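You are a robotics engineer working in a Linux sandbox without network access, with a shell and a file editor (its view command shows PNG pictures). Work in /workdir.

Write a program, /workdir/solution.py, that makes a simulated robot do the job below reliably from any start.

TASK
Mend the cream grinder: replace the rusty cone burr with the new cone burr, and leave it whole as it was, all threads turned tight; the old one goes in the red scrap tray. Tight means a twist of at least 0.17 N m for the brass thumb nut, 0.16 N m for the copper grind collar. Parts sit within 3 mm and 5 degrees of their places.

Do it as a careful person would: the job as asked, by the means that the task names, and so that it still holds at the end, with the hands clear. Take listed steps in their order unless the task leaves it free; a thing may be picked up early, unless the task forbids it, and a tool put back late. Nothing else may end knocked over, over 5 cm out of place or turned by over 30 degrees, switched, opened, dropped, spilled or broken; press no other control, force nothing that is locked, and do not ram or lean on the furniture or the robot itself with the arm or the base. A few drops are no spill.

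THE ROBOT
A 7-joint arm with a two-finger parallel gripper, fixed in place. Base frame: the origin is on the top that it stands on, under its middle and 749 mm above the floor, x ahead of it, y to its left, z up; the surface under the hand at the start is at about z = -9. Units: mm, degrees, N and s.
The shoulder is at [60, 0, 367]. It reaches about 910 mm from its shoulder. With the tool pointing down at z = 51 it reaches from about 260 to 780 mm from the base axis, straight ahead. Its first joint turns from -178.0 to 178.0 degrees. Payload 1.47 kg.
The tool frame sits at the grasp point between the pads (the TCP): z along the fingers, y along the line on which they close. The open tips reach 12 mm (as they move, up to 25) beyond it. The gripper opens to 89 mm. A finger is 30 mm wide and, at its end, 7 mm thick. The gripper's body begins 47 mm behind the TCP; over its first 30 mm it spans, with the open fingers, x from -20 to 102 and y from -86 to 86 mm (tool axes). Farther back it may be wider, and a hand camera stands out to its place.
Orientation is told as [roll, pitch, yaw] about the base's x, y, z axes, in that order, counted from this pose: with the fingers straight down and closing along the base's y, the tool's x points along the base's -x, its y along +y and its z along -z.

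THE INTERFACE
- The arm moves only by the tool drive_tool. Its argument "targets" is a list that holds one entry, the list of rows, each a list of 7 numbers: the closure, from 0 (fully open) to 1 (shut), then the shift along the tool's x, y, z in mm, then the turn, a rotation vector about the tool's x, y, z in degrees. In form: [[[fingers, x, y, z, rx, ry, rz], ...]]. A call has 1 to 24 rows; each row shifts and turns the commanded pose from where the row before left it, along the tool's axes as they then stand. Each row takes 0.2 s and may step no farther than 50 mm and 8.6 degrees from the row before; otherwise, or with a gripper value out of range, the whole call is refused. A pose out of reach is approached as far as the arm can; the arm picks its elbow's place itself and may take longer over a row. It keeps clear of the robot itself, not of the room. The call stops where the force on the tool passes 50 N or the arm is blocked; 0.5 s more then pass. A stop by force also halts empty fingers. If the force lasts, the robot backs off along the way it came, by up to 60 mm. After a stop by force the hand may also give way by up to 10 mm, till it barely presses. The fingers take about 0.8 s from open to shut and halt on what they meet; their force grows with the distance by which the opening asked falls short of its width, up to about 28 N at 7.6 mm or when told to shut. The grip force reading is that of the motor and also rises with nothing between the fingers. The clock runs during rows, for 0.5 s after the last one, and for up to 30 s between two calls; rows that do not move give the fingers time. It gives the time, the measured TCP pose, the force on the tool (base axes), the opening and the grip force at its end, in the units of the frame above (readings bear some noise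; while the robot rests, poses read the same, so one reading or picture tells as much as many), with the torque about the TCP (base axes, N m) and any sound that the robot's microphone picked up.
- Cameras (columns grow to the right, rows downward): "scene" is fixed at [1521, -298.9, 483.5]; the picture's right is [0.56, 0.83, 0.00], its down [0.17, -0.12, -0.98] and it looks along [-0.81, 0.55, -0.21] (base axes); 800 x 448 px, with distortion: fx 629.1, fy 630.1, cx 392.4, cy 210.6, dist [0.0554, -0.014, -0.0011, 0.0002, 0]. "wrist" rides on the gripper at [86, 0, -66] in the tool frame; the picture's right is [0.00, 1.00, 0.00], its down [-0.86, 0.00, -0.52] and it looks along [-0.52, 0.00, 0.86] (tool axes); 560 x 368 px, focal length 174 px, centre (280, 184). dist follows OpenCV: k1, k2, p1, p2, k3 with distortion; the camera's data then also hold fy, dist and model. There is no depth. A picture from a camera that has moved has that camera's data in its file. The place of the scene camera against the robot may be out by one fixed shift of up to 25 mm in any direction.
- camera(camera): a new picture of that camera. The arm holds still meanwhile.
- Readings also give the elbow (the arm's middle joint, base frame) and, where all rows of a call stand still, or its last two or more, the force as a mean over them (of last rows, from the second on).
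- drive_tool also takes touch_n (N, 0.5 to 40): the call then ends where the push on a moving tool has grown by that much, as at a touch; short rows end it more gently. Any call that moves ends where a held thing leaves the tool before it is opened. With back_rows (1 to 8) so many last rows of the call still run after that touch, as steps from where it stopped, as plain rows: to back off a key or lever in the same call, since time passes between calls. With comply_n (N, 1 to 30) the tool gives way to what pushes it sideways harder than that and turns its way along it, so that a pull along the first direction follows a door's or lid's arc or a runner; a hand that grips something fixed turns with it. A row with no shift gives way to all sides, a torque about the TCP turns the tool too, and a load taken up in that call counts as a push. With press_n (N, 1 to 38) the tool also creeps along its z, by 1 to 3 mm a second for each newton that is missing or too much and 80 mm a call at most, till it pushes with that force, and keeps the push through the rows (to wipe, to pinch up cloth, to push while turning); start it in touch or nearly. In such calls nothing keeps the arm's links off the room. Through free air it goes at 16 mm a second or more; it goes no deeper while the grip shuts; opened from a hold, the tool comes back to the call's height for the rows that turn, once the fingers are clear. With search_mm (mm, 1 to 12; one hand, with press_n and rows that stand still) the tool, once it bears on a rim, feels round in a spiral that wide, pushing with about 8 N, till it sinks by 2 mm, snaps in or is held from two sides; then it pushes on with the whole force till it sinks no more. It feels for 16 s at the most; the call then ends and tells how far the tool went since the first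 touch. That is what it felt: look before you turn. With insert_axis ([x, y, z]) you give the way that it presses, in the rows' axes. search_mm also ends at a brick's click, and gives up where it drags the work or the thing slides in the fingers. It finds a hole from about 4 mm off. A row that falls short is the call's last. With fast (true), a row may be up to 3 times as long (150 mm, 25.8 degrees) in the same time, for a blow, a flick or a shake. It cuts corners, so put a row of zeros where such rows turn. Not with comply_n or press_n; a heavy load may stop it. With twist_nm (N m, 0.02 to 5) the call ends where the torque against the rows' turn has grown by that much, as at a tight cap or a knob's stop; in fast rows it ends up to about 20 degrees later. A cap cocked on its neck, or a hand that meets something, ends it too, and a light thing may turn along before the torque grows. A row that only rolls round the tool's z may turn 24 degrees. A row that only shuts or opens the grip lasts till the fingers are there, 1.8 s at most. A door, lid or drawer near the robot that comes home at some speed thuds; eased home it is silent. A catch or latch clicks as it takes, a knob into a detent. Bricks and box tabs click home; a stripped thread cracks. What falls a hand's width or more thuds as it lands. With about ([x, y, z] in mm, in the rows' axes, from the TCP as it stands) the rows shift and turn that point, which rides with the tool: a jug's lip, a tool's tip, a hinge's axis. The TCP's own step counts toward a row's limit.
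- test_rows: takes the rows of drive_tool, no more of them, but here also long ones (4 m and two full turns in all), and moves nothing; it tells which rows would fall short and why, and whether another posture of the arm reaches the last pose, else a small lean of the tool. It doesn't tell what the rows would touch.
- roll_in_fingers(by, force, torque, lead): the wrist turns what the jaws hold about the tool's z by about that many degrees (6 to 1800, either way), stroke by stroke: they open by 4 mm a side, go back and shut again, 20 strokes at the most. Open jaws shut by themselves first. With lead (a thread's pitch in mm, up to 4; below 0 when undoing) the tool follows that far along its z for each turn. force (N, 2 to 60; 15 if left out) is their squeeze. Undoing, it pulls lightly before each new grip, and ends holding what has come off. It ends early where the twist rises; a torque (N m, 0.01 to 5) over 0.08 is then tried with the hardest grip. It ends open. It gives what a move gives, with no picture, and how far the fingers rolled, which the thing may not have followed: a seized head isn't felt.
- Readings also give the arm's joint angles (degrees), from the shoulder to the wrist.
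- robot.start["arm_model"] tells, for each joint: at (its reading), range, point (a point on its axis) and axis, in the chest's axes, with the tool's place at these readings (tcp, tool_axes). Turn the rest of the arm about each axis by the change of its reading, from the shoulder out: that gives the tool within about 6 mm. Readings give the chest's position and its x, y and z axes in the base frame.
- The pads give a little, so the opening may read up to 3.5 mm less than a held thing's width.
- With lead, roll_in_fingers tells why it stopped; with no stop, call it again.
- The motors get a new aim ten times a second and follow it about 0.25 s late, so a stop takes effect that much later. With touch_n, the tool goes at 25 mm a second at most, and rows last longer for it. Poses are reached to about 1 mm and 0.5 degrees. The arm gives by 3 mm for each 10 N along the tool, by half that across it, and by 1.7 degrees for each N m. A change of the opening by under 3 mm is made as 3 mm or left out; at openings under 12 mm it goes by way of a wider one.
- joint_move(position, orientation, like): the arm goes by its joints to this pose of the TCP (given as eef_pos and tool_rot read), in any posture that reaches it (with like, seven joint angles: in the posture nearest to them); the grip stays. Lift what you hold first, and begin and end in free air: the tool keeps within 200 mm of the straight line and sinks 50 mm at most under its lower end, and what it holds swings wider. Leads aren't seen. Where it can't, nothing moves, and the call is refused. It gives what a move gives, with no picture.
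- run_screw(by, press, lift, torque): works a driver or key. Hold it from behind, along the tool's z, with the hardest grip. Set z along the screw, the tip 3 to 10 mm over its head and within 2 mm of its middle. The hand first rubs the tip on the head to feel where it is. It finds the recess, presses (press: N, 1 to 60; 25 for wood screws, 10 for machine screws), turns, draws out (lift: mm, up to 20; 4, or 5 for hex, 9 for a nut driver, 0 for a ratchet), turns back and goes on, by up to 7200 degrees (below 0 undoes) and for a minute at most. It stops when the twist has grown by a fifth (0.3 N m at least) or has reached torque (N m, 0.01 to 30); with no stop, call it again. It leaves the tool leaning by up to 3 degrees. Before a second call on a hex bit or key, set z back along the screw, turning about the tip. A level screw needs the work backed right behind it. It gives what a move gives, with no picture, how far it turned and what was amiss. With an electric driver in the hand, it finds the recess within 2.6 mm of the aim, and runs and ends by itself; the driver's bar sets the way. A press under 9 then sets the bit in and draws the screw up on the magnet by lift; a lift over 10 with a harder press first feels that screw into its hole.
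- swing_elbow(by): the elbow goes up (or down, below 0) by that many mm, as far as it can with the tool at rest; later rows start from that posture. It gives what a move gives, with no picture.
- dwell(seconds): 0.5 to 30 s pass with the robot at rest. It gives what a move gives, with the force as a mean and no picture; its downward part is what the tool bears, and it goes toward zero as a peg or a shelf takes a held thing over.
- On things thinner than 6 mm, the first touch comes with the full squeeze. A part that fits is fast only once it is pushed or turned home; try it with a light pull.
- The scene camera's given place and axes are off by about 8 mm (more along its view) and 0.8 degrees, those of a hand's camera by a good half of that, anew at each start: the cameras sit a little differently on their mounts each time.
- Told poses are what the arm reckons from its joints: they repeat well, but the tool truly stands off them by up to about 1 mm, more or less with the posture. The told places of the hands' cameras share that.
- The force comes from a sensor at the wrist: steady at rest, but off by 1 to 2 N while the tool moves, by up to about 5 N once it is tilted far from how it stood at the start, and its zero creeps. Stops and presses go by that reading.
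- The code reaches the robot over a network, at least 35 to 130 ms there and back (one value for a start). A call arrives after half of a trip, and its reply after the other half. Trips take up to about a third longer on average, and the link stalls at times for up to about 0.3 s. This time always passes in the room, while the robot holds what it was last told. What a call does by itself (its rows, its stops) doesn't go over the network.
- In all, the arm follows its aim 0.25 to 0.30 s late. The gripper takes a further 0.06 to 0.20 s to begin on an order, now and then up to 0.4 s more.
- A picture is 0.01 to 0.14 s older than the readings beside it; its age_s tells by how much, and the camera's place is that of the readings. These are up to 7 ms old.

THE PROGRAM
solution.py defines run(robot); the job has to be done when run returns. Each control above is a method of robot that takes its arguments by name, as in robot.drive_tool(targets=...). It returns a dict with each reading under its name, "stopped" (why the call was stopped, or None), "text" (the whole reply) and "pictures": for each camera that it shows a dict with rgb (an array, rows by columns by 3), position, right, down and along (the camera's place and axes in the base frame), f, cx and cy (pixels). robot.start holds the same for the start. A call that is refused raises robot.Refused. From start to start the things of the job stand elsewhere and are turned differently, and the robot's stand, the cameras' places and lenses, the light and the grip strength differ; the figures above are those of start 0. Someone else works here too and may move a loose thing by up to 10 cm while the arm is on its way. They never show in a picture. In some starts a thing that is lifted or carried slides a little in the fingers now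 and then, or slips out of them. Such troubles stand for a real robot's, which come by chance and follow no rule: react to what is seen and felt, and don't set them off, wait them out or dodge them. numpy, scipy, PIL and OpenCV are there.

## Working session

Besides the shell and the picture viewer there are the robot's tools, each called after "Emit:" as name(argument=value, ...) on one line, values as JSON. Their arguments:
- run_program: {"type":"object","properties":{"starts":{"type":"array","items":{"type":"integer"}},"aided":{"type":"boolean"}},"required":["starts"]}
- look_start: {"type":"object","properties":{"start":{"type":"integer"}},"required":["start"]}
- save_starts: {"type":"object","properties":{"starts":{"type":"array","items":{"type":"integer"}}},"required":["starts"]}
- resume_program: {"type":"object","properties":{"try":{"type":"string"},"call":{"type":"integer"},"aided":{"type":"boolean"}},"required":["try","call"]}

Start 0 reads:
clock: 0.0
eef_pos: [94.7, 458.3, 383.5]
tool_rot: [-0.1, 0.0, 0.1]
ft_force: [0.0, 0.0, 0.0]
torque: [0.0, 0.0, 0.0]
opening: 88.9
gripper_force: 0.1
joint angles: [77.7, -3.6, 7.8, 111.5, 0.5, 72.1, -94.8]
elbow: [60.1, 34.1, 663.2]
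chest position: [-0.0, -0.1, 367.0]
chest axes: [[1.0, 0.0, 0.0], [0.0, 1.0, 0.0], [0.0, 0.0, 1.0]]
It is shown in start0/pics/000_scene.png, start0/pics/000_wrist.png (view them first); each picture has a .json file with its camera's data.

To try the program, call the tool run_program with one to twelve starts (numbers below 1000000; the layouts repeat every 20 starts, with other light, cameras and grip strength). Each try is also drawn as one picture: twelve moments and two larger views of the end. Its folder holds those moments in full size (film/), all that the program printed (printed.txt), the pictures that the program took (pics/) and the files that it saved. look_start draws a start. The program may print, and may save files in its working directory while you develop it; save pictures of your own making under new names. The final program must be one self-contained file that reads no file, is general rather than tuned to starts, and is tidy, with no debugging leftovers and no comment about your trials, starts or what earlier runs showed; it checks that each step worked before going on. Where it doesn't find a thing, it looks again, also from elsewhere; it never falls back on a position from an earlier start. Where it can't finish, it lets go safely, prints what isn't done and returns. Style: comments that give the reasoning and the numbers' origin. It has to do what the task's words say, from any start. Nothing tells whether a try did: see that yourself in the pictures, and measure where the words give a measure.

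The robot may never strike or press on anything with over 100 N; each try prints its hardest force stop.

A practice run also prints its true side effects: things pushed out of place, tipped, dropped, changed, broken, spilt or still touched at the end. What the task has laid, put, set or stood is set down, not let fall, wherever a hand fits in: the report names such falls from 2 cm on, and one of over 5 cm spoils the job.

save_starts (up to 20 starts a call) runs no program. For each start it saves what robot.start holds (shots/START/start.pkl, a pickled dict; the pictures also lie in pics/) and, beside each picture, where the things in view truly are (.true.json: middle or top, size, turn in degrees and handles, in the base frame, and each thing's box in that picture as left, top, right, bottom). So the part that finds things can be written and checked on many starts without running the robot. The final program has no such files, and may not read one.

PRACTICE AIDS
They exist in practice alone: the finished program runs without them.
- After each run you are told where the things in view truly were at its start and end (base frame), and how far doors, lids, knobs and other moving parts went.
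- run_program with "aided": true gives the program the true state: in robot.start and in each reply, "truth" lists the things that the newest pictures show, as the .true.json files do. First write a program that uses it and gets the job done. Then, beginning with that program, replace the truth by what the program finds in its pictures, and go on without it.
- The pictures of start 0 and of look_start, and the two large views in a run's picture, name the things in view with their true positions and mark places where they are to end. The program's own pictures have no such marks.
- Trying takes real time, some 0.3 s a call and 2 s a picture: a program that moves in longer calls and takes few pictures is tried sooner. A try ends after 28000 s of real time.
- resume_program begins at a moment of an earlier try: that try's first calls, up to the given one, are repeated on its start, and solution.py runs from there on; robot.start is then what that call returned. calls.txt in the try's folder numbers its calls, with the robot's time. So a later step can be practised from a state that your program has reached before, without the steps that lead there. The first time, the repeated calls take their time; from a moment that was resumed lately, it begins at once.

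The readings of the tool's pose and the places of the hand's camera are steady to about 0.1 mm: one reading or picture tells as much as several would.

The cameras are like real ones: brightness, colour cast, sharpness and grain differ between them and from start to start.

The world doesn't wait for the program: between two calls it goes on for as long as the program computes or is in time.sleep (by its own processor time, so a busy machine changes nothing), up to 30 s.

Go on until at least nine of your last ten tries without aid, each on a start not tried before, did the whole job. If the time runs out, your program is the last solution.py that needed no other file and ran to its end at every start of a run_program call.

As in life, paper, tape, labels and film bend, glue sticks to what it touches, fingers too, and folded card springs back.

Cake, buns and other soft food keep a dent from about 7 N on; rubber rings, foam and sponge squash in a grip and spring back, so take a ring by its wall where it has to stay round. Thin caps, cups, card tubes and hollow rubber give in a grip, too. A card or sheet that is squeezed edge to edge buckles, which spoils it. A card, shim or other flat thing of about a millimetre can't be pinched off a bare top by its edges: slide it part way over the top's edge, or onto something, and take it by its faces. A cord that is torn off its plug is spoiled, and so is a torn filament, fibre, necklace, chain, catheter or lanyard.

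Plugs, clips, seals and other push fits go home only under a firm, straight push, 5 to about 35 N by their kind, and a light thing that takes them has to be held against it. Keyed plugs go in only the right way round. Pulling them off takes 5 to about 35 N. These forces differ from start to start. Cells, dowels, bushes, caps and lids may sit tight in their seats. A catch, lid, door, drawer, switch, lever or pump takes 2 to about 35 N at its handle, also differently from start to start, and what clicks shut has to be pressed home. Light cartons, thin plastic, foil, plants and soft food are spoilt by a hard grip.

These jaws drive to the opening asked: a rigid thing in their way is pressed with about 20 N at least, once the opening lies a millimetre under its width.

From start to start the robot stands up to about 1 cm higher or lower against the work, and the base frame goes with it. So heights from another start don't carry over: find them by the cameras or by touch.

```bash
cd /workdir; ls -laR . | head -50; cat start0/pics/*.json; nproc; python3 -c "import cv2, scipy, numpy; print(cv2.__version__, scipy.__version__, numpy.__version__)"
```

```text
.:
total 16
drwxr-xr-x  4 agent agent 4096 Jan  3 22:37 .
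drwxr-xr-x 22 root  root  4096 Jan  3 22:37 ..
drwxr-xr-x  2 agent agent 4096 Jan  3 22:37 pics
drwxr-xr-x  3 agent agent 4096 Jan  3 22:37 start0

./pics:
total 8
drwxr-xr-x 2 agent agent 4096 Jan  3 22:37 .
drwxr-xr-x 4 agent agent 4096 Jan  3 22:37 ..

./start0:
total 12
drwxr-xr-x 3 agent agent 4096 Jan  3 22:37 .
drwxr-xr-x 4 agent agent 4096 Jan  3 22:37 ..
drwxr-xr-x 2 agent agent 4096 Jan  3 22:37 pics

./start0/pics:
total 844
drwxr-xr-x 2 agent agent   4096 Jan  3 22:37 .
drwxr-xr-x 3 agent agent   4096 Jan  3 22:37 ..
-rw-r--r-- 1 agent agent    273 Jan  1  1970 000_scene.json
-rw-r--r-- 1 agent agent 519400 Jan  1  1970 000_scene.png
-rw-r--r-- 1 agent agent    187 Jan  1  1970 000_wrist.json
-rw-r--r-- 1 agent agent 323762 Jan  1  1970 000_wrist.png
{"position": [1521.0, -298.9, 483.5], "right": [0.5604, 0.8282, 0.0], "down": [0.1744, -0.118, -0.9776], "along": [-0.8097, 0.5478, -0.2105], "f": 629.1, "cx": 392.4, "cy": 210.6, "fy": 630.1, "dist": [0.0554, -0.014, -0.0011, 0.0002, 0], "model": "radial", "age_s": 0.042}{"position": [8.6, 458.9, 450.7], "right": [0.0002, 1.0, -0.0018], "down": [0.856, 0.0009, 0.517], "along": [0.517, -0.0017, -0.856], "f": 173.7, "cx": 280.0, "cy": 184.0, "age_s": 0.016}2
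4.12.0 1.16.1 2.3.5
```

View /workdir/start0/pics/000_scene.png

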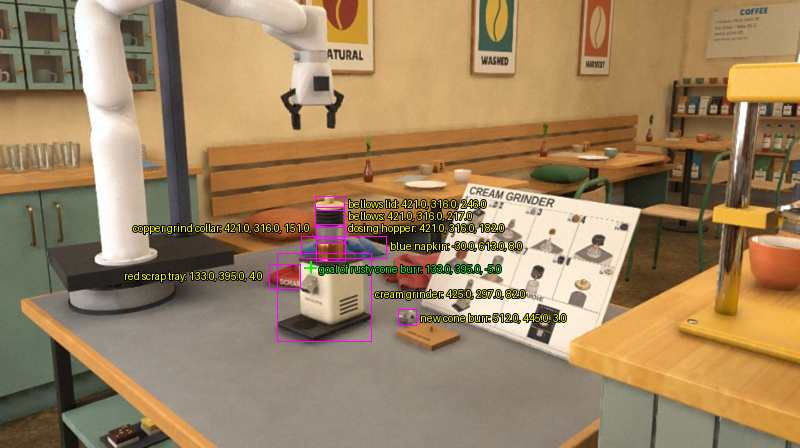

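View /workdir/start0/pics/000_wrist.png

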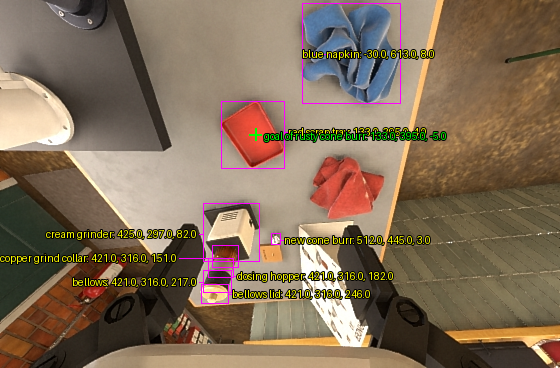

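Emit:
save_starts(starts=[0,1,2,3,4,5,6,7,8,9,10,11,12,13,14,15,16,17,18,19])

```text
shots/0: start.pkl, pics/000_scene.true.json, pics/000_wrist.true.json
shots/1: start.pkl, pics/000_scene.true.json, pics/000_wrist.true.json
shots/2: start.pkl, pics/000_scene.true.json, pics/000_wrist.true.json
shots/3: start.pkl, pics/000_scene.true.json, pics/000_wrist.true.json
shots/4: start.pkl, pics/000_scene.true.json, pics/000_wrist.true.json
shots/5: start.pkl, pics/000_scene.true.json, pics/000_wrist.true.json
shots/6: start.pkl, pics/000_scene.true.json, pics/000_wrist.true.json
shots/7: start.pkl, pics/000_scene.true.json, pics/000_wrist.true.json
shots/8: start.pkl, pics/000_scene.true.json, pics/000_wrist.true.json
shots/9: start.pkl, pics/000_scene.true.json, pics/000_wrist.true.json
shots/10: start.pkl, pics/000_scene.true.json, pics/000_wrist.true.json
shots/11: start.pkl, pics/000_scene.true.json, pics/000_wrist.true.json
shots/12: start.pkl, pics/000_scene.true.json, pics/000_wrist.true.json
shots/13: start.pkl, pics/000_scene.true.json, pics/000_wrist.true.json
shots/14: start.pkl, pics/000_scene.true.json, pics/000_wrist.true.json
shots/15: start.pkl, pics/000_scene.true.json, pics/000_wrist.true.json
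shots/16: start.pkl, pics/000_scene.true.json, pics/000_wrist.true.json
shots/17: start.pkl, pics/000_scene.true.json, pics/000_wrist.true.json
shots/18: start.pkl, pics/000_scene.true.json, pics/000_wrist.true.json
shots/19: start.pkl, pics/000_scene.true.json, pics/000_wrist.true.json
```

```bash
cd /workdir; ls shots/0 shots/0/pics; cat shots/0/pics/000_scene.true.json; echo; cat shots/0/pics/000_wrist.true.json; echo; python3 -c "
import pickle
s=pickle.load(open('shots/0/start.pkl','rb'))
for k,v in s.items():
    if k=='pictures':
        for c,p in v.items(): print(c,{a:(b if a!='rgb' else b.shape) for a,b in p.items()})
    else: print(k,repr(v))
"
```

```text
shots/0:
pics
start.pkl

shots/0/pics:
000_scene.json
000_scene.png
000_scene.true.json
000_wrist.json
000_wrist.png
000_wrist.true.json
{"time_s": 0.0, "things": [{"name": "cream grinder", "centre": [425.0, 297.0, 82.0], "size": [116.0, 162.0, 182.0], "yaw": 13.0, "tilt": 0, "foot_top_z": [-9.0, 173.0], "box": [277, 253, 371, 341]}, {"name": "new cone burr", "centre": [512.0, 445.0, 3.0], "size": [31.0, 31.0, 30.0], "yaw": -77.0, "tilt": 100, "foot_top_z": [-19.0, 26.0], "box": [398, 309, 416, 325]}, {"name": "dosing hopper", "centre": [421.0, 316.0, 182.0], "size": [58.0, 58.0, 45.0], "yaw": 13.0, "tilt": 0, "foot_top_z": [159.0, 204.0], "box": [316, 224, 344, 243]}, {"name": "bellows", "centre": [421.0, 316.0, 217.0], "size": [58.0, 58.0, 42.0], "yaw": 13.0, "tilt": 0, "foot_top_z": [196.0, 238.0], "box": [315, 207, 344, 227]}, {"name": "bellows lid", "centre": [421.0, 316.0, 246.0], "size": [58.0, 58.0, 29.0], "yaw": 13.0, "tilt": 0, "foot_top_z": [231.0, 260.0], "box": [315, 196, 344, 210]}, {"name": "copper grind collar", "centre": [421.0, 316.0, 151.0], "size": [59.0, 59.0, 34.0], "yaw": 13.0, "tilt":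 0, "foot_top_z": [134.0, 168.0], "box": [316, 239, 345, 261]}, {"name": "red scrap tray", "top": [133.0, 395.0, -5.0], "size": [128.0, 98.0], "yaw": 29.0}, {"name": "red scrap tray", "centre": [133.0, 395.0, 4.0], "size": [140.0, 110.0, 25.0], "yaw": 29.0, "tilt": 0, "foot_top_z": [-9.0, 16.0], "box": [269, 264, 300, 288]}, {"name": "blue napkin", "centre": [-30.0, 613.0, 8.0], "corners": [[-89.0, 667.0, -6.0], [-92.0, 504.0, 5.0], [-1.0, 509.0, -8.0], [42.0, 712.0, -8.0]], "top_z": 50.0, "own_corners": [[-95.0, 509.0, -8.0], [-1.0, 509.0, -8.0], [-33.0, 716.0, -8.0], [-98.0, 586.0, 16.0]], "lies_open": 0.25, "box": [301, 236, 386, 258]}]}
{"time_s": 0.0, "things": [{"name": "cream grinder", "centre": [425.0, 297.0, 82.0], "size": [116.0, 162.0, 182.0], "yaw": 13.0, "tilt": 0, "foot_top_z": [-9.0, 173.0], "box": [203, 203, 259, 261]}, {"name": "new cone burr", "centre": [512.0, 445.0, 3.0], "size": [31.0, 31.0, 30.0], "yaw": -77.0, "tilt": 100, "foot_top_z": [-19.0, 26.0], "box": [271, 233, 280, 244]}, {"name": "dosing hopper", "centre": [421.0, 316.0, 182.0], "size": [58.0, 58.0, 45.0], "yaw": 13.0, "tilt": 0, "foot_top_z": [159.0, 204.0], "box": [208, 258, 233, 277]}, {"name": "bellows", "centre": [421.0, 316.0, 217.0], "size": [58.0, 58.0, 42.0], "yaw": 13.0, "tilt": 0, "foot_top_z": [196.0, 238.0], "box": [203, 270, 231, 292]}, {"name": "bellows lid", "centre": [421.0, 316.0, 246.0], "size": [58.0, 58.0, 29.0], "yaw": 13.0, "tilt": 0, "foot_top_z": [231.0, 260.0], "box": [201, 284, 228, 303]}, {"name": "copper grind collar", "centre": [421.0, 316.0, 151.0], "size": [59.0, 59.0, 34.0], "yaw": 13.0, "tilt": 0, "foot_top_z": [134.0, 168.0], "box": [212, 245, 238, 267]}, {"name": "red scrap tray", "top": [133.0, 395.0, -5.0], "size": [128.0, 98.0], "yaw": 29.0}, {"name":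 "red scrap tray", "centre": [133.0, 395.0, 4.0], "size": [140.0, 110.0, 25.0], "yaw": 29.0, "tilt": 0, "foot_top_z": [-9.0, 16.0], "box": [221, 101, 284, 168]}, {"name": "blue napkin", "centre": [-30.0, 613.0, 8.0], "corners": [[-89.0, 667.0, -6.0], [-92.0, 504.0, 5.0], [-1.0, 509.0, -8.0], [42.0, 712.0, -8.0]], "top_z": 50.0, "own_corners": [[-95.0, 509.0, -8.0], [-1.0, 509.0, -8.0], [-33.0, 716.0, -8.0], [-98.0, 586.0, 16.0]], "lies_open": 0.25, "box": [302, 3, 400, 103]}]}
stopped None
text 'clock: 0.0\neef_pos: [94.7, 458.3, 383.5]\ntool_rot: [-0.1, 0.0, 0.1]\nft_force: [0.0, 0.0, 0.0]\ntorque: [0.0, 0.0, 0.0]\nopening: 88.9\ngripper_force: 0.1\njoint angles: [77.7, -3.6, 7.8, 111.5, 0.5, 72.1, -94.8]\nelbow: [60.1, 34.1, 663.2]\nchest position: [-0.0, -0.1, 367.0]\nchest axes: [[1.0, 0.0, 0.0], [0.0, 1.0, 0.0], [0.0, 0.0, 1.0]]'
clock 0.0
eef_pos [94.7, 458.3, 383.5]
tool_rot [-0.1, 0.0, 0.1]
ft_force [0.0, 0.0, 0.0]
torque [0.0, 0.0, 0.0]
opening 88.9
gripper_force 0.1
joint angles [77.7, -3.6, 7.8, 111.5, 0.5, 72.1, -94.8]
elbow [60.1, 34.1, 663.2]
chest position [-0.0, -0.1, 367.0]
chest axes [[1.0, 0.0, 0.0], [0.0, 1.0, 0.0], [0.0, 0.0, 1.0]]
scene {'position': array([1521. , -298.9,  483.5]), 'right': array([0.5604, 0.8282, 0.    ]), 'down': array([ 0.1744, -0.118 , -0.9776]), 'along': array([-0.8097,  0.5478, -0.2105]), 'f': 629.1, 'cx': 392.4, 'cy': 210.6, 'fy': 630.1, 'dist': array([ 0.0554, -0.014 , -0.0011,  0.0002,  0.    ]), 'model': 'radial', 'age_s': 0.042, 'rgb': (448, 800, 3)}
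wrist {'position': array([  8.6, 458.9, 450.7]), 'right': array([ 2.0e-04,  1.0e+00, -1.8e-03]), 'down': array([0.856 , 0.0009, 0.517 ]), 'along': array([ 0.517 , -0.0017, -0.856 ]), 'f': 173.7, 'cx': 280.0, 'cy': 184.0, 'age_s': 0.016, 'rgb': (368, 560, 3)}
arm_model {'at': [77.65, -3.56, 7.8, 111.55, 0.5, 72.08, -94.77], 'range': [[-175.0, 175.0], [-116.0, 118.0], [-175.0, 175.0], [-3.0, 181.0], [-175.0, 175.0], [-95.0, 178.0], [-175.0, 175.0]], 'point': [[60.0, 0.0, 0.0], [60.0, 0.0, 0.0], [56.1, -17.8, 292.5], [60.2, 34.5, 295.7], [88.3, 383.0, 263.5], [88.3, 383.0, 263.5], [94.5, 458.6, 166.3]], 'axis': [[0.0, 0.0, 1.0], [-0.9769, 0.2138, 0.0], [-0.0133, -0.0607, 0.9981], [-0.9968, 0.0795, -0.0084], [0.0782, 0.9477, -0.3093], [-0.9966, 0.0822, -0.0001], [-0.0001, -0.0017, -1.0]], 'slides': [False, False, False, False, False, False, False], 'tcp': [94.5, 458.3, 16.5], 'tool_axes': [[-1.0, -0.0009, 0.0001], [-0.0009, 1.0, -0.0017], [-0.0001, -0.0017, -1.0]]}
```

```bash
cd /workdir; mkdir -p v; python3 -c "
import pickle, numpy as np, cv2
from PIL import Image
S=[pickle.load(open(f'shots/{i}/start.pkl','rb')) for i in range(20)]
for j in range(0,20,10):
  ims=[s['pictures']['scene']['rgb'] for s in S[j:j+10]]
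  print([i.shape for i in ims])
  ims=[cv2.resize(i,(800,448)) for i in ims]
  Image.fromarray(np.vstack([np.hstack(ims[k:k+2]) for k in range(0,10,2)])).save(f'v/scenes{j}.png')
ims=[s['pictures']['wrist']['rgb'] for s in S]
print([i.shape for i in ims])
Image.fromarray(np.vstack([np.hstack(ims[k:k+4]) for k in range(0,20,4)])).save('v/wrists.png')
im=S[0]['pictures']['scene']['rgb'][170:370,250:660]
Image.fromarray(cv2.resize(im,None,fx=4,fy=4,interpolation=cv2.INTER_CUBIC)).save('v/z.png')
"
```

```text
[(448, 800, 3), (448, 800, 3), (448, 800, 3), (448, 800, 3), (448, 800, 3), (448, 800, 3), (448, 800, 3), (448, 800, 3), (448, 800, 3), (448, 800, 3)]
[(448, 800, 3), (448, 800, 3), (448, 800, 3), (448, 800, 3), (448, 800, 3), (448, 800, 3), (448, 800, 3), (448, 800, 3), (448, 800, 3), (448, 800, 3)]
[(368, 560, 3), (368, 560, 3), (368, 560, 3), (368, 560, 3), (368, 560, 3), (368, 560, 3), (368, 560, 3), (368, 560, 3), (368, 560, 3), (368, 560, 3), (368, 560, 3), (368, 560, 3), (368, 560, 3), (368, 560, 3), (368, 560, 3), (368, 560, 3), (368, 560, 3), (368, 560, 3), (368, 560, 3), (368, 560, 3)]
```

View /workdir/v/z.png

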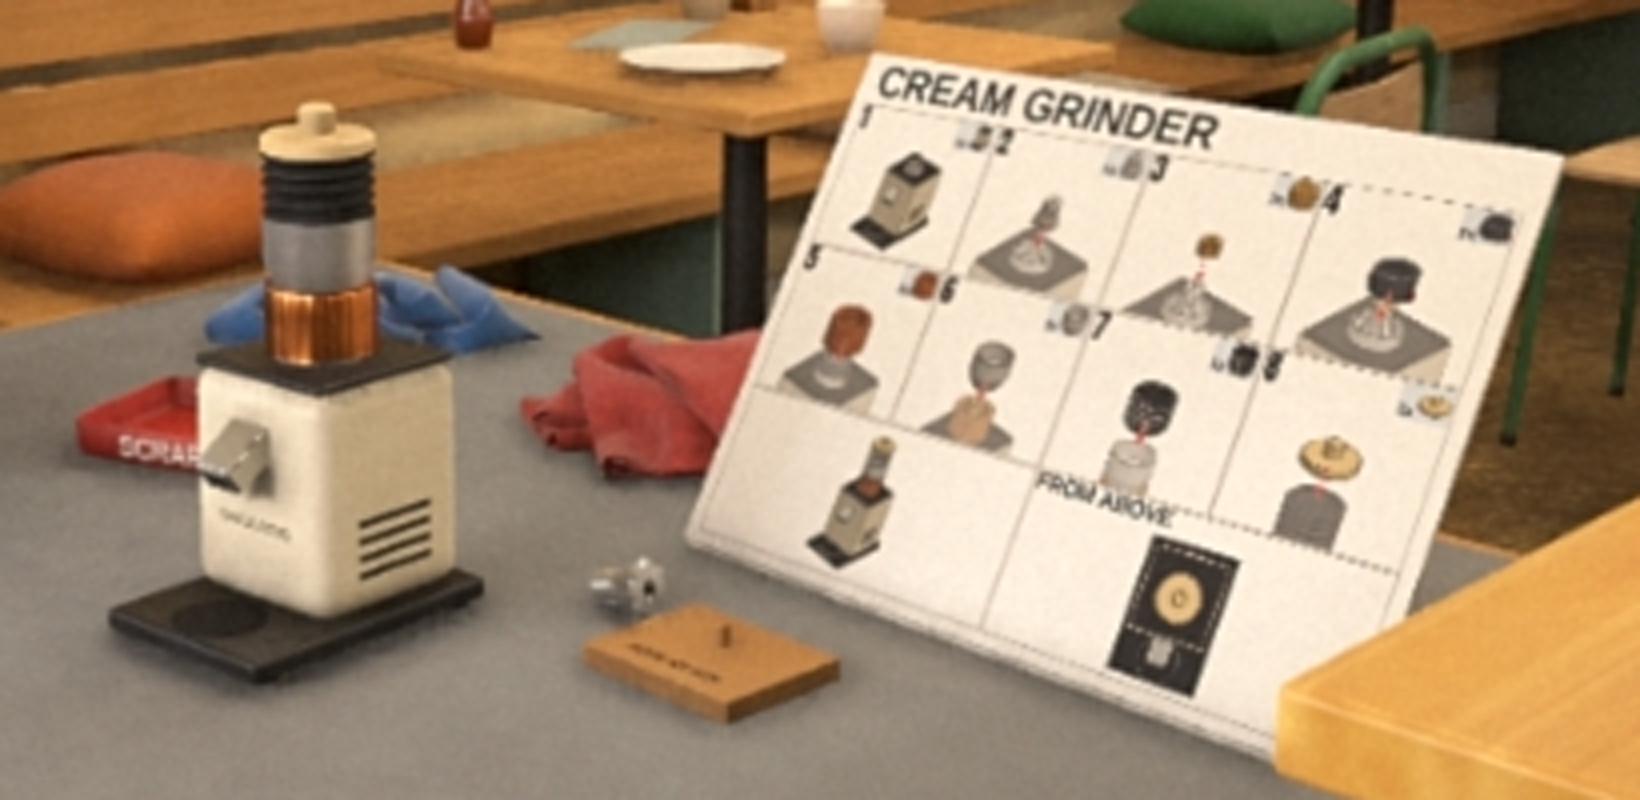

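View /workdir/v/scenes0.png

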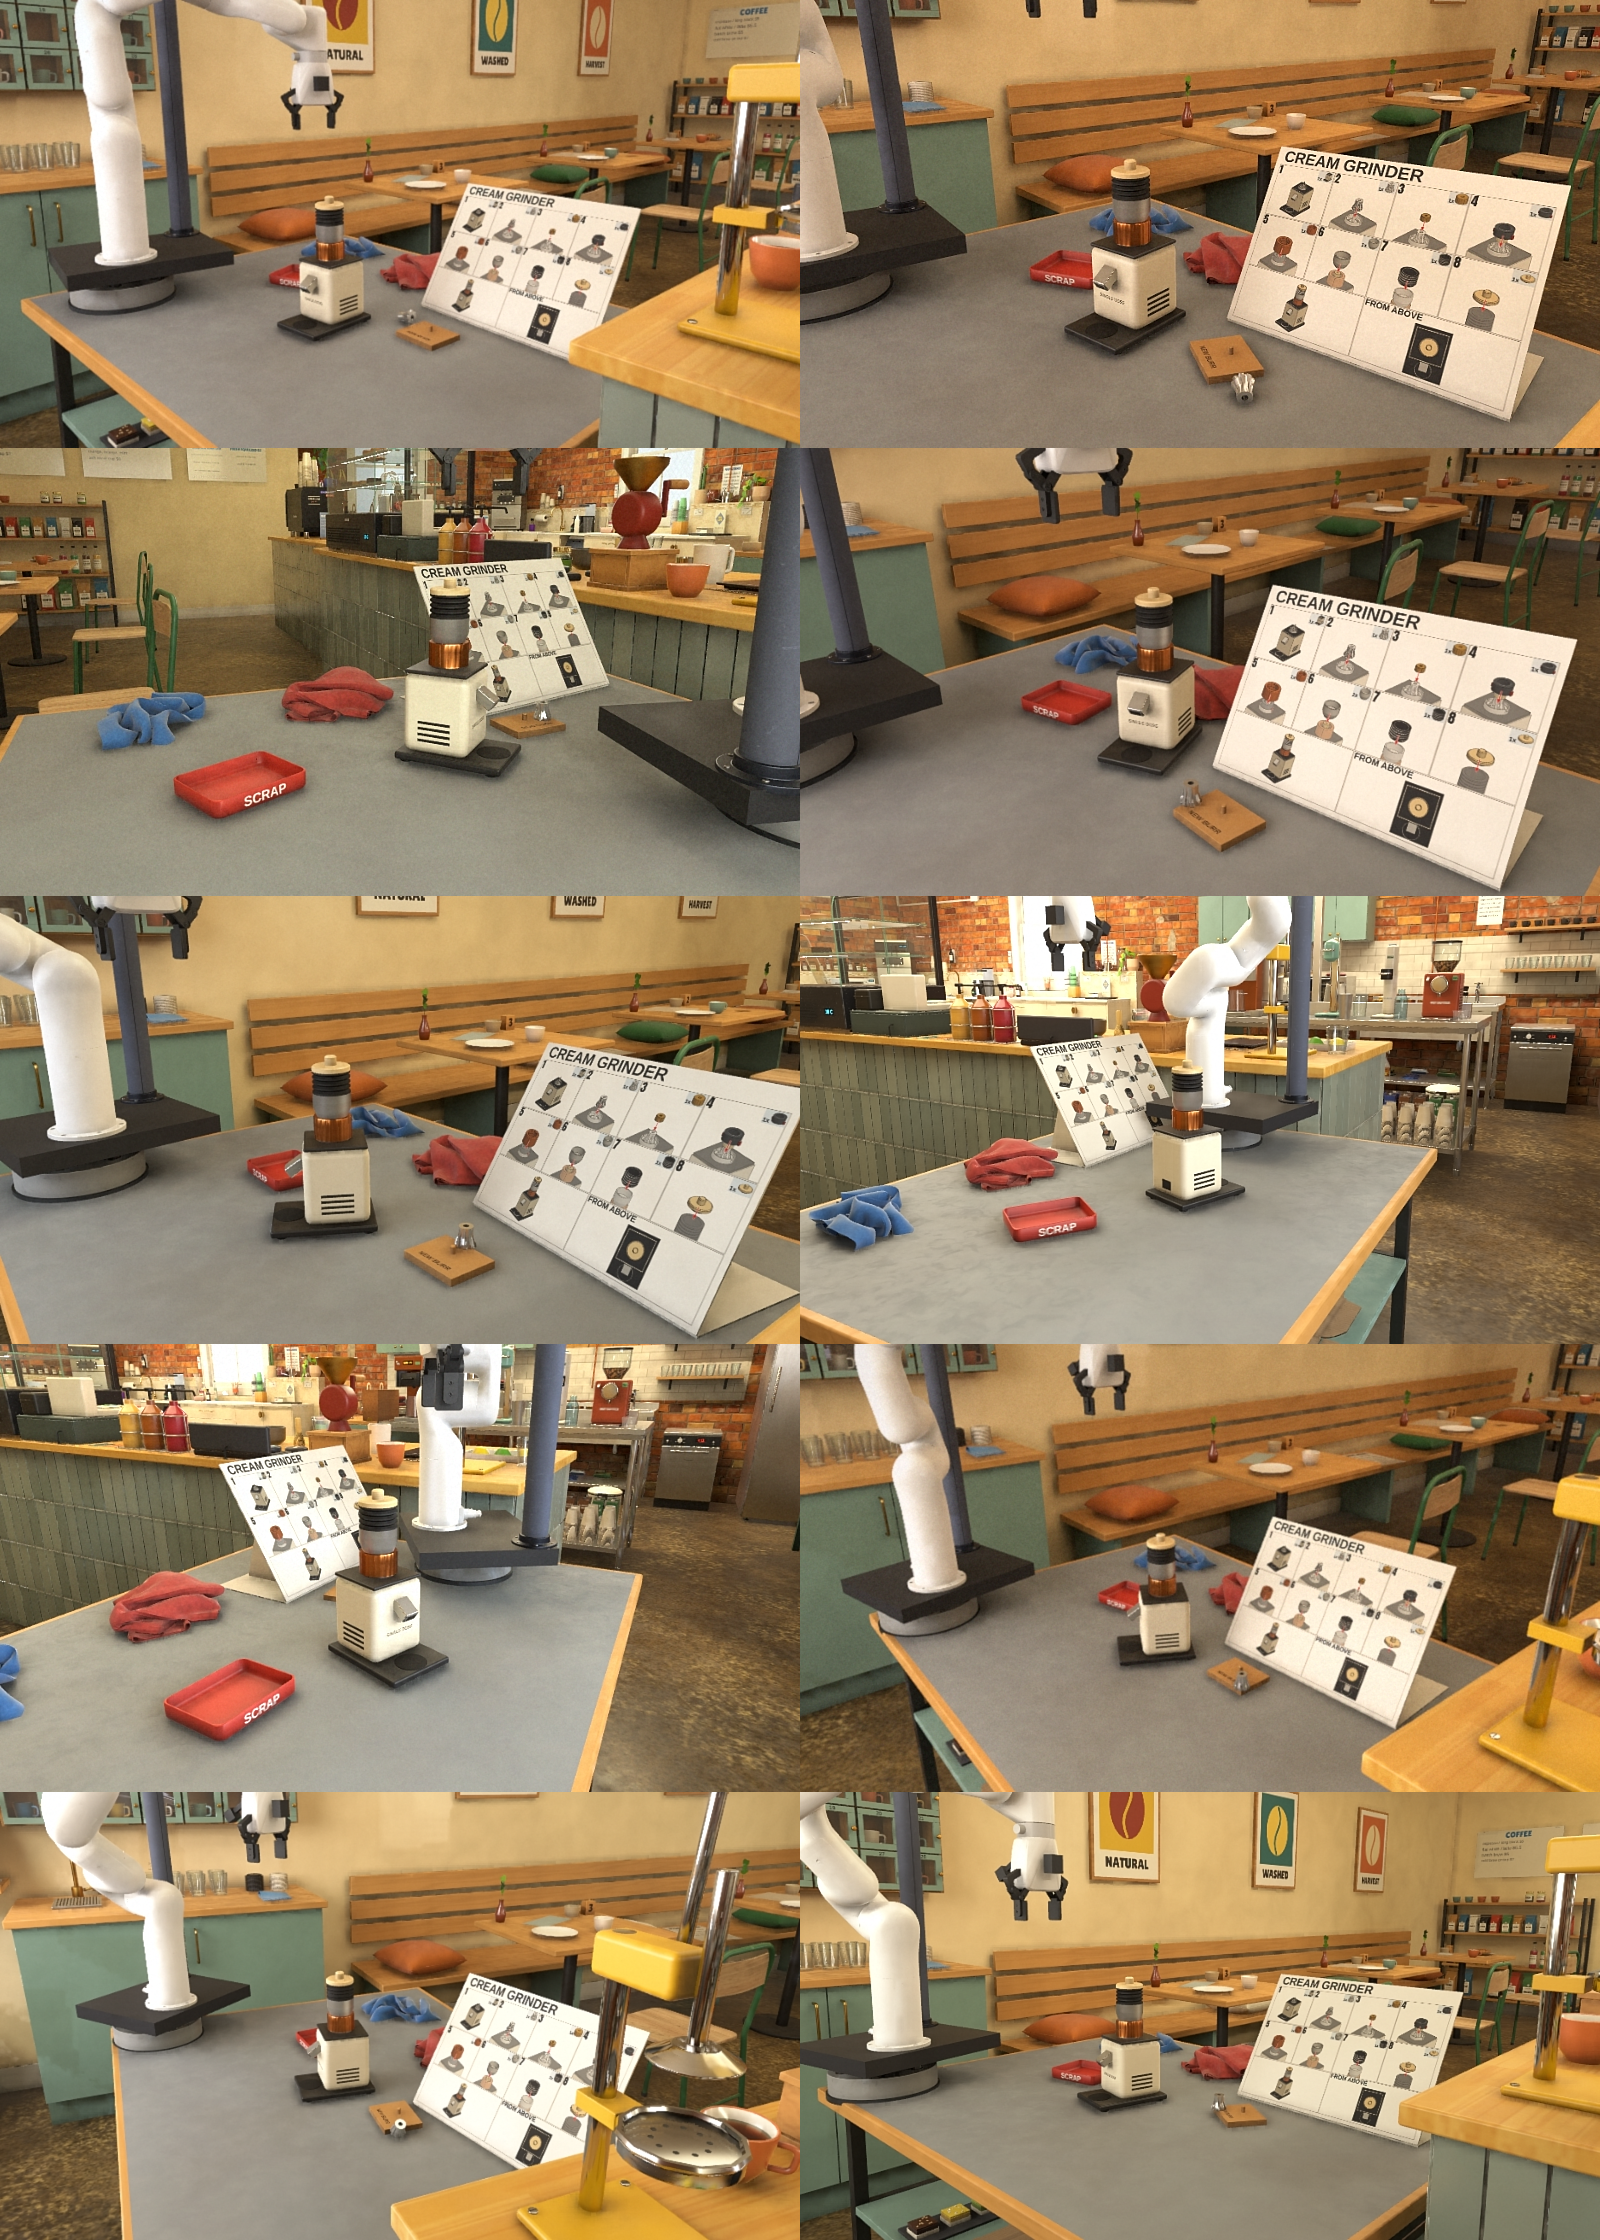

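```bash
cd /workdir; python3 -c "
import json,pickle
for i in range(20):
    s=pickle.load(open(f'shots/{i}/start.pkl','rb'))
    T={}
    for c in ('scene','wrist'):
        for t in json.load(open(f'shots/{i}/pics/000_{c}.true.json'))['things']:
            if 'centre' in t: T[t['name']]=t
    print(i,s['eef_pos'],s['tool_rot'],s['joint angles'], s['pictures']['scene']['position'], s['pictures']['wrist']['f'])
    for n in T:
        t=T[n]
        if n in('bellows','dosing hopper','copper grind collar'): continue
        print('    ',n,t['centre'],t.get('size'),t.get('yaw'),t.get('tilt'),t.get('foot_top_z'))
"
```

```text
0 [94.7, 458.3, 383.5] [-0.1, 0.0, 0.1] [77.7, -3.6, 7.8, 111.5, 0.5, 72.1, -94.8] [1521.  -298.9  483.5] 173.7
     cream grinder [425.0, 297.0, 82.0] [116.0, 162.0, 182.0] 13.0 0 [-9.0, 173.0]
     new cone burr [512.0, 445.0, 3.0] [31.0, 31.0, 30.0] -77.0 100 [-19.0, 26.0]
     bellows lid [421.0, 316.0, 246.0] [58.0, 58.0, 29.0] 13.0 0 [231.0, 260.0]
     red scrap tray [133.0, 395.0, 4.0] [140.0, 110.0, 25.0] 29.0 0 [-9.0, 16.0]
     blue napkin [-30.0, 613.0, 8.0] None None None None
1 [231.2, 383.8, 477.5] [0.0, 0.0, 0.0] [58.4, -10.6, 6.6, 103.5, 1.2, 87.1, -115.2] [1227.5  -95.7  478. ] 173.7
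     cream grinder [428.0, 367.0, 86.0] [116.0, 162.0, 182.0] 14.0 0 [-5.0, 177.0]
     new cone burr [686.0, 389.0, 7.0] [31.0, 31.0, 30.0] -103.0 100 [-15.0, 30.0]
     bellows lid [423.0, 386.0, 250.0] [58.0, 58.0, 29.0] 14.0 0 [235.0, 264.0]
2 [228.2, 355.5, 389.8] [0.0, 0.0, -0.1] [57.7, -16.7, 6.2, 123.6, 1.8, 72.9, -116.8] [-628.4  637.7  363.8] 173.7
     cream grinder [252.0, 375.0, 87.0] [116.0, 162.0, 182.0] -37.0 0 [-4.0, 178.0]
     new cone burr [372.0, 189.0, 23.0] [31.0, 31.0, 30.0] 11.0 0 [8.0, 38.0]
     bellows lid [264.0, 390.0, 251.0] [58.0, 58.0, 29.0] -37.0 0 [236.0, 265.0]
     spare part card [363.0, 220.0, 8.0] [100.0, 80.0, 24.0] -74.0 0 [-4.0, 20.0]
3 [387.2, 340.5, 392.2] [0.1, 0.0, 0.0] [40.2, -1.4, 5.9, 107.8, 0.2, 73.5, -134.0] [1103.4 -155.2  509.3] 173.7
     cream grinder [392.0, 446.0, 84.0] [116.0, 162.0, 182.0] 22.0 0 [-7.0, 175.0]
     new cone burr [562.0, 369.0, 20.0] [31.0, 31.0, 30.0] 63.0 0 [5.0, 35.0]
     bellows lid [385.0, 464.0, 248.0] [58.0, 58.0, 29.0] 22.0 0 [234.0, 263.0]
4 [379.3, -3.2, 416.5] [0.0, 0.1, -0.2] [74.5, -56.8, -45.7, 127.6, -37.1, 97.5, -140.2] [1208.3 -368.1  432.7] 173.7
     cream grinder [483.0, 195.0, 85.0] [116.0, 162.0, 182.0] -38.0 0 [-6.0, 176.0]
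     new cone burr [710.0, 272.0, 21.0] [31.0, 31.0, 30.0] -136.0 0 [6.0, 36.0]
     bellows lid [495.0, 210.0, 248.0] [58.0, 58.0, 29.0] -38.0 0 [234.0, 263.0]
5 [364.1, -127.8, 437.5] [0.0, 0.0, 0.0] [-93.6, -49.6, 44.4, 123.3, 32.4, 95.7, 122.4] [1320.1  926.2  427.6] 173.7
     cream grinder [382.0, 213.0, 85.0] [116.0, 162.0, 182.0] -103.0 0 [-6.0, 176.0]
     new cone burr [249.0, 64.0, 21.0] [31.0, 31.0, 30.0] 178.0 0 [6.0, 36.0]
     bellows lid [400.0, 209.0, 249.0] [58.0, 58.0, 29.0] -103.0 0 [234.0, 263.0]
     grinder leaflet [184.0, -215.0, 127.0] [420.0, 193.0, 265.0] -174.0 0 [-6.0, 259.0]
6 [160.5, 509.0, 390.0] [0.0, 0.0, 0.0] [72.4, 7.8, 7.0, 97.1, -1.0, 75.1, -100.5] [ 296.9 1197.4  420.7] 173.7
     cream grinder [219.0, 420.0, 82.0] [116.0, 162.0, 182.0] -144.0 0 [-9.0, 173.0]
     new cone burr [231.0, 113.0, 18.0] [31.0, 31.0, 30.0] 130.0 0 [3.0, 33.0]
     bellows lid [231.0, 404.0, 246.0] [58.0, 58.0, 29.0] -144.0 0 [232.0, 261.0]
7 [288.6, 352.7, 484.8] [0.2, -0.1, 0.0] [47.5, -10.5, 8.3, 102.2, 1.6, 88.0, -124.3] [1383.2 -694.   690.2] 173.7
     cream grinder [561.0, 200.0, 89.0] [116.0, 162.0, 182.0] -42.0 0 [-2.0, 180.0]
     new cone burr [802.0, 180.0, 25.0] [31.0, 31.0, 30.0] -147.0 0 [10.0, 40.0]
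     bellows lid [574.0, 214.0, 253.0] [58.0, 58.0, 29.0] -42.0 0 [238.0, 267.0]
8 [363.0, 47.4, 488.6] [0.0, 0.1, -0.1] [78.5, -49.1, -38.5, 116.8, -28.8, 103.5, -136.2] [ 1280.3 -1118.4   660.4] 173.7
     cream grinder [584.0, -44.0, 90.0] [116.0, 162.0, 182.0] -45.0 0 [-1.0, 181.0]
     new cone burr [806.0, -161.0, 19.0] [31.0, 31.0, 30.0] -106.0 31 [-5.0, 43.0]
     bellows lid [597.0, -31.0, 254.0] [58.0, 58.0, 29.0] -45.0 0 [239.0, 268.0]
9 [376.4, 108.2, 394.4] [0.0, 0.0, 0.0] [70.5, -38.8, -38.7, 131.3, -23.3, 81.6, -137.9] [1300.  -867.3  434.5] 173.7
     cream grinder [513.0, 208.0, 86.0] [116.0, 162.0, 182.0] -25.0 0 [-5.0, 177.0]
     new cone burr [736.0, 237.0, 22.0] [31.0, 31.0, 30.0] 73.0 0 [7.0, 37.0]
     bellows lid [521.0, 225.0, 250.0] [58.0, 58.0, 29.0] -25.0 0 [235.0, 264.0]
     red scrap tray [328.0, 311.0, 8.0] [140.0, 110.0, 25.0] -2.0 0 [-5.0, 20.0]
10 [328.2, 421.2, 474.5] [0.1, 0.1, -0.2] [51.3, 5.2, 6.6, 86.5, -0.5, 88.3, -121.9] [1223.9 -459.7  387. ] 173.7
     cream grinder [465.0, 227.0, 83.0] [116.0, 162.0, 182.0] -38.0 0 [-8.0, 174.0]
     new cone burr [741.0, 162.0, 4.0] [31.0, 31.0, 30.0] 13.0 100 [-18.0, 27.0]
     bellows lid [477.0, 242.0, 247.0] [58.0, 58.0, 29.0] -38.0 0 [232.0, 261.0]
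11 [295.1, 124.3, 468.5] [-0.1, 0.0, 0.2] [54.7, -42.7, -16.2, 127.7, -11.0, 93.9, -138.2] [1447.3 -471.5  600.8] 173.7
     cream grinder [379.0, 299.0, 88.0] [116.0, 162.0, 182.0] -3.0 0 [-3.0, 179.0]
     new cone burr [693.0, 353.0, 9.0] [31.0, 31.0, 30.0] -13.0 100 [-14.0, 31.0]
     bellows lid [380.0, 318.0, 251.0] [58.0, 58.0, 29.0] -3.0 0 [237.0, 266.0]
12 [265.0, 307.2, 388.0] [0.0, 0.0, -0.1] [49.2, -21.3, 6.0, 127.9, 2.3, 73.4, -125.8] [1648.8 -391.8  427.7] 173.7
     cream grinder [430.0, 261.0, 88.0] [116.0, 162.0, 182.0] -10.0 0 [-3.0, 179.0]
     new cone burr [611.0, 287.0, 9.0] [31.0, 31.0, 30.0] -76.0 100 [-13.0, 32.0]
     bellows lid [433.0, 279.0, 252.0] [58.0, 58.0, 29.0] -10.0 0 [237.0, 266.0]
     red scrap tray [247.0, 402.0, 10.0] [140.0, 110.0, 25.0] -1.0 0 [-3.0, 22.0]
13 [-158.2, 358.2, 480.6] [0.0, 0.0, 0.0] [117.0, -10.6, 3.8, 103.0, 0.7, 87.6, -59.3] [ 202.  -519.8  515.6] 173.7
     cream grinder [168.0, 487.0, 87.0] [116.0, 162.0, 182.0] -53.0 0 [-4.0, 178.0]
     new cone burr [298.0, 311.0, 23.0] [31.0, 31.0, 30.0] -125.0 0 [8.0, 38.0]
     bellows lid [183.0, 498.0, 250.0] [58.0, 58.0, 29.0] -53.0 0 [236.0, 265.0]
14 [394.9, 34.6, 483.9] [0.0, 0.0, -0.1] [79.7, -46.2, -43.7, 113.8, -30.5, 101.4, -140.4] [-297.9 -460.2  509.6] 173.7
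     cream grinder [481.0, 149.0, 83.0] [116.0, 162.0, 182.0] -103.0 0 [-8.0, 174.0]
     new cone burr [400.0, -175.0, 4.0] [31.0, 31.0, 30.0] -4.0 100 [-19.0, 26.0]
     bellows lid [500.0, 144.0, 246.0] [58.0, 58.0, 29.0] -103.0 0 [232.0, 261.0]
15 [457.1, 186.9, 409.6] [0.0, 0.0, 0.0] [99.4, -21.2, -63.5, 111.2, -19.2, 79.2, -138.7] [  707.1 -1110.8   370.2] 173.7
     cream grinder [491.0, -229.0, 82.0] [116.0, 162.0, 182.0] -38.0 0 [-9.0, 173.0]
     new cone burr [734.0, -258.0, 18.0] [31.0, 31.0, 30.0] -71.0 0 [3.0, 33.0]
     bellows lid [503.0, -214.0, 245.0] [58.0, 58.0, 29.0] -38.0 0 [231.0, 260.0]
     red scrap tray [362.0, 113.0, 3.0] [140.0, 110.0, 25.0] -82.0 0 [-9.0, 16.0]
16 [400.8, 231.5, 404.0] [0.0, 0.0, 0.1] [48.8, -13.4, -13.0, 118.0, -3.1, 75.1, -143.2] [-762.1 1151.8  513.9] 173.7
     cream grinder [213.0, 432.0, 87.0] [116.0, 162.0, 182.0] -97.0 0 [-4.0, 178.0]
     new cone burr [307.0, 267.0, 23.0] [31.0, 31.0, 30.0] 39.0 0 [8.0, 38.0]
     bellows lid [232.0, 430.0, 250.0] [58.0, 58.0, 29.0] -97.0 0 [236.0, 265.0]
     grinder leaflet [538.0, 157.0, 128.0] [420.0, 193.0, 265.0] -69.0 0 [-4.0, 261.0]
     spare part card [289.0, 249.0, 8.0] [100.0, 80.0, 24.0] -72.0 0 [-4.0, 20.0]
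17 [285.6, -333.7, 459.9] [-0.1, 0.0, 0.0] [-61.0, -14.5, 4.4, 110.2, 1.0, 84.2, 123.0] [  528.8 -1174.1   391.3] 173.7
     cream grinder [508.0, -201.0, 84.0] [116.0, 162.0, 182.0] -102.0 0 [-7.0, 175.0]
     new cone burr [692.0, -400.0, 20.0] [31.0, 31.0, 30.0] -71.0 0 [4.0, 35.0]
     bellows lid [527.0, -205.0, 247.0] [58.0, 58.0, 29.0] -102.0 0 [233.0, 262.0]
18 [309.1, -221.0, 491.6] [0.0, 0.0, -0.1] [-42.2, -26.5, 0.4, 115.1, 0.2, 91.3, 138.2] [  751.1 -1133.6   603.2] 173.7
     cream grinder [433.0, -281.0, 87.0] [116.0, 162.0, 182.0] -44.0 0 [-4.0, 178.0]
     new cone burr [685.0, -333.0, 23.0] [31.0, 31.0, 30.0] -142.0 0 [8.0, 38.0]
     bellows lid [446.0, -267.0, 251.0] [58.0, 58.0, 29.0] -44.0 0 [236.0, 265.0]
19 [465.7, 5.7, 411.4] [0.1, 0.2, -0.1] [83.2, -40.9, -60.3, 115.4, -34.5, 88.3, -148.5] [1455.1  211.1  380.3] 173.7
     cream grinder [412.0, 292.0, 91.0] [116.0, 162.0, 182.0] 43.0 0 [0.0, 182.0]
     new cone burr [550.0, 528.0, 12.0] [31.0, 31.0, 30.0] -141.0 100 [-11.0, 34.0]
     bellows lid [399.0, 306.0, 254.0] [58.0, 58.0, 29.0] 43.0 0 [240.0, 269.0]
```

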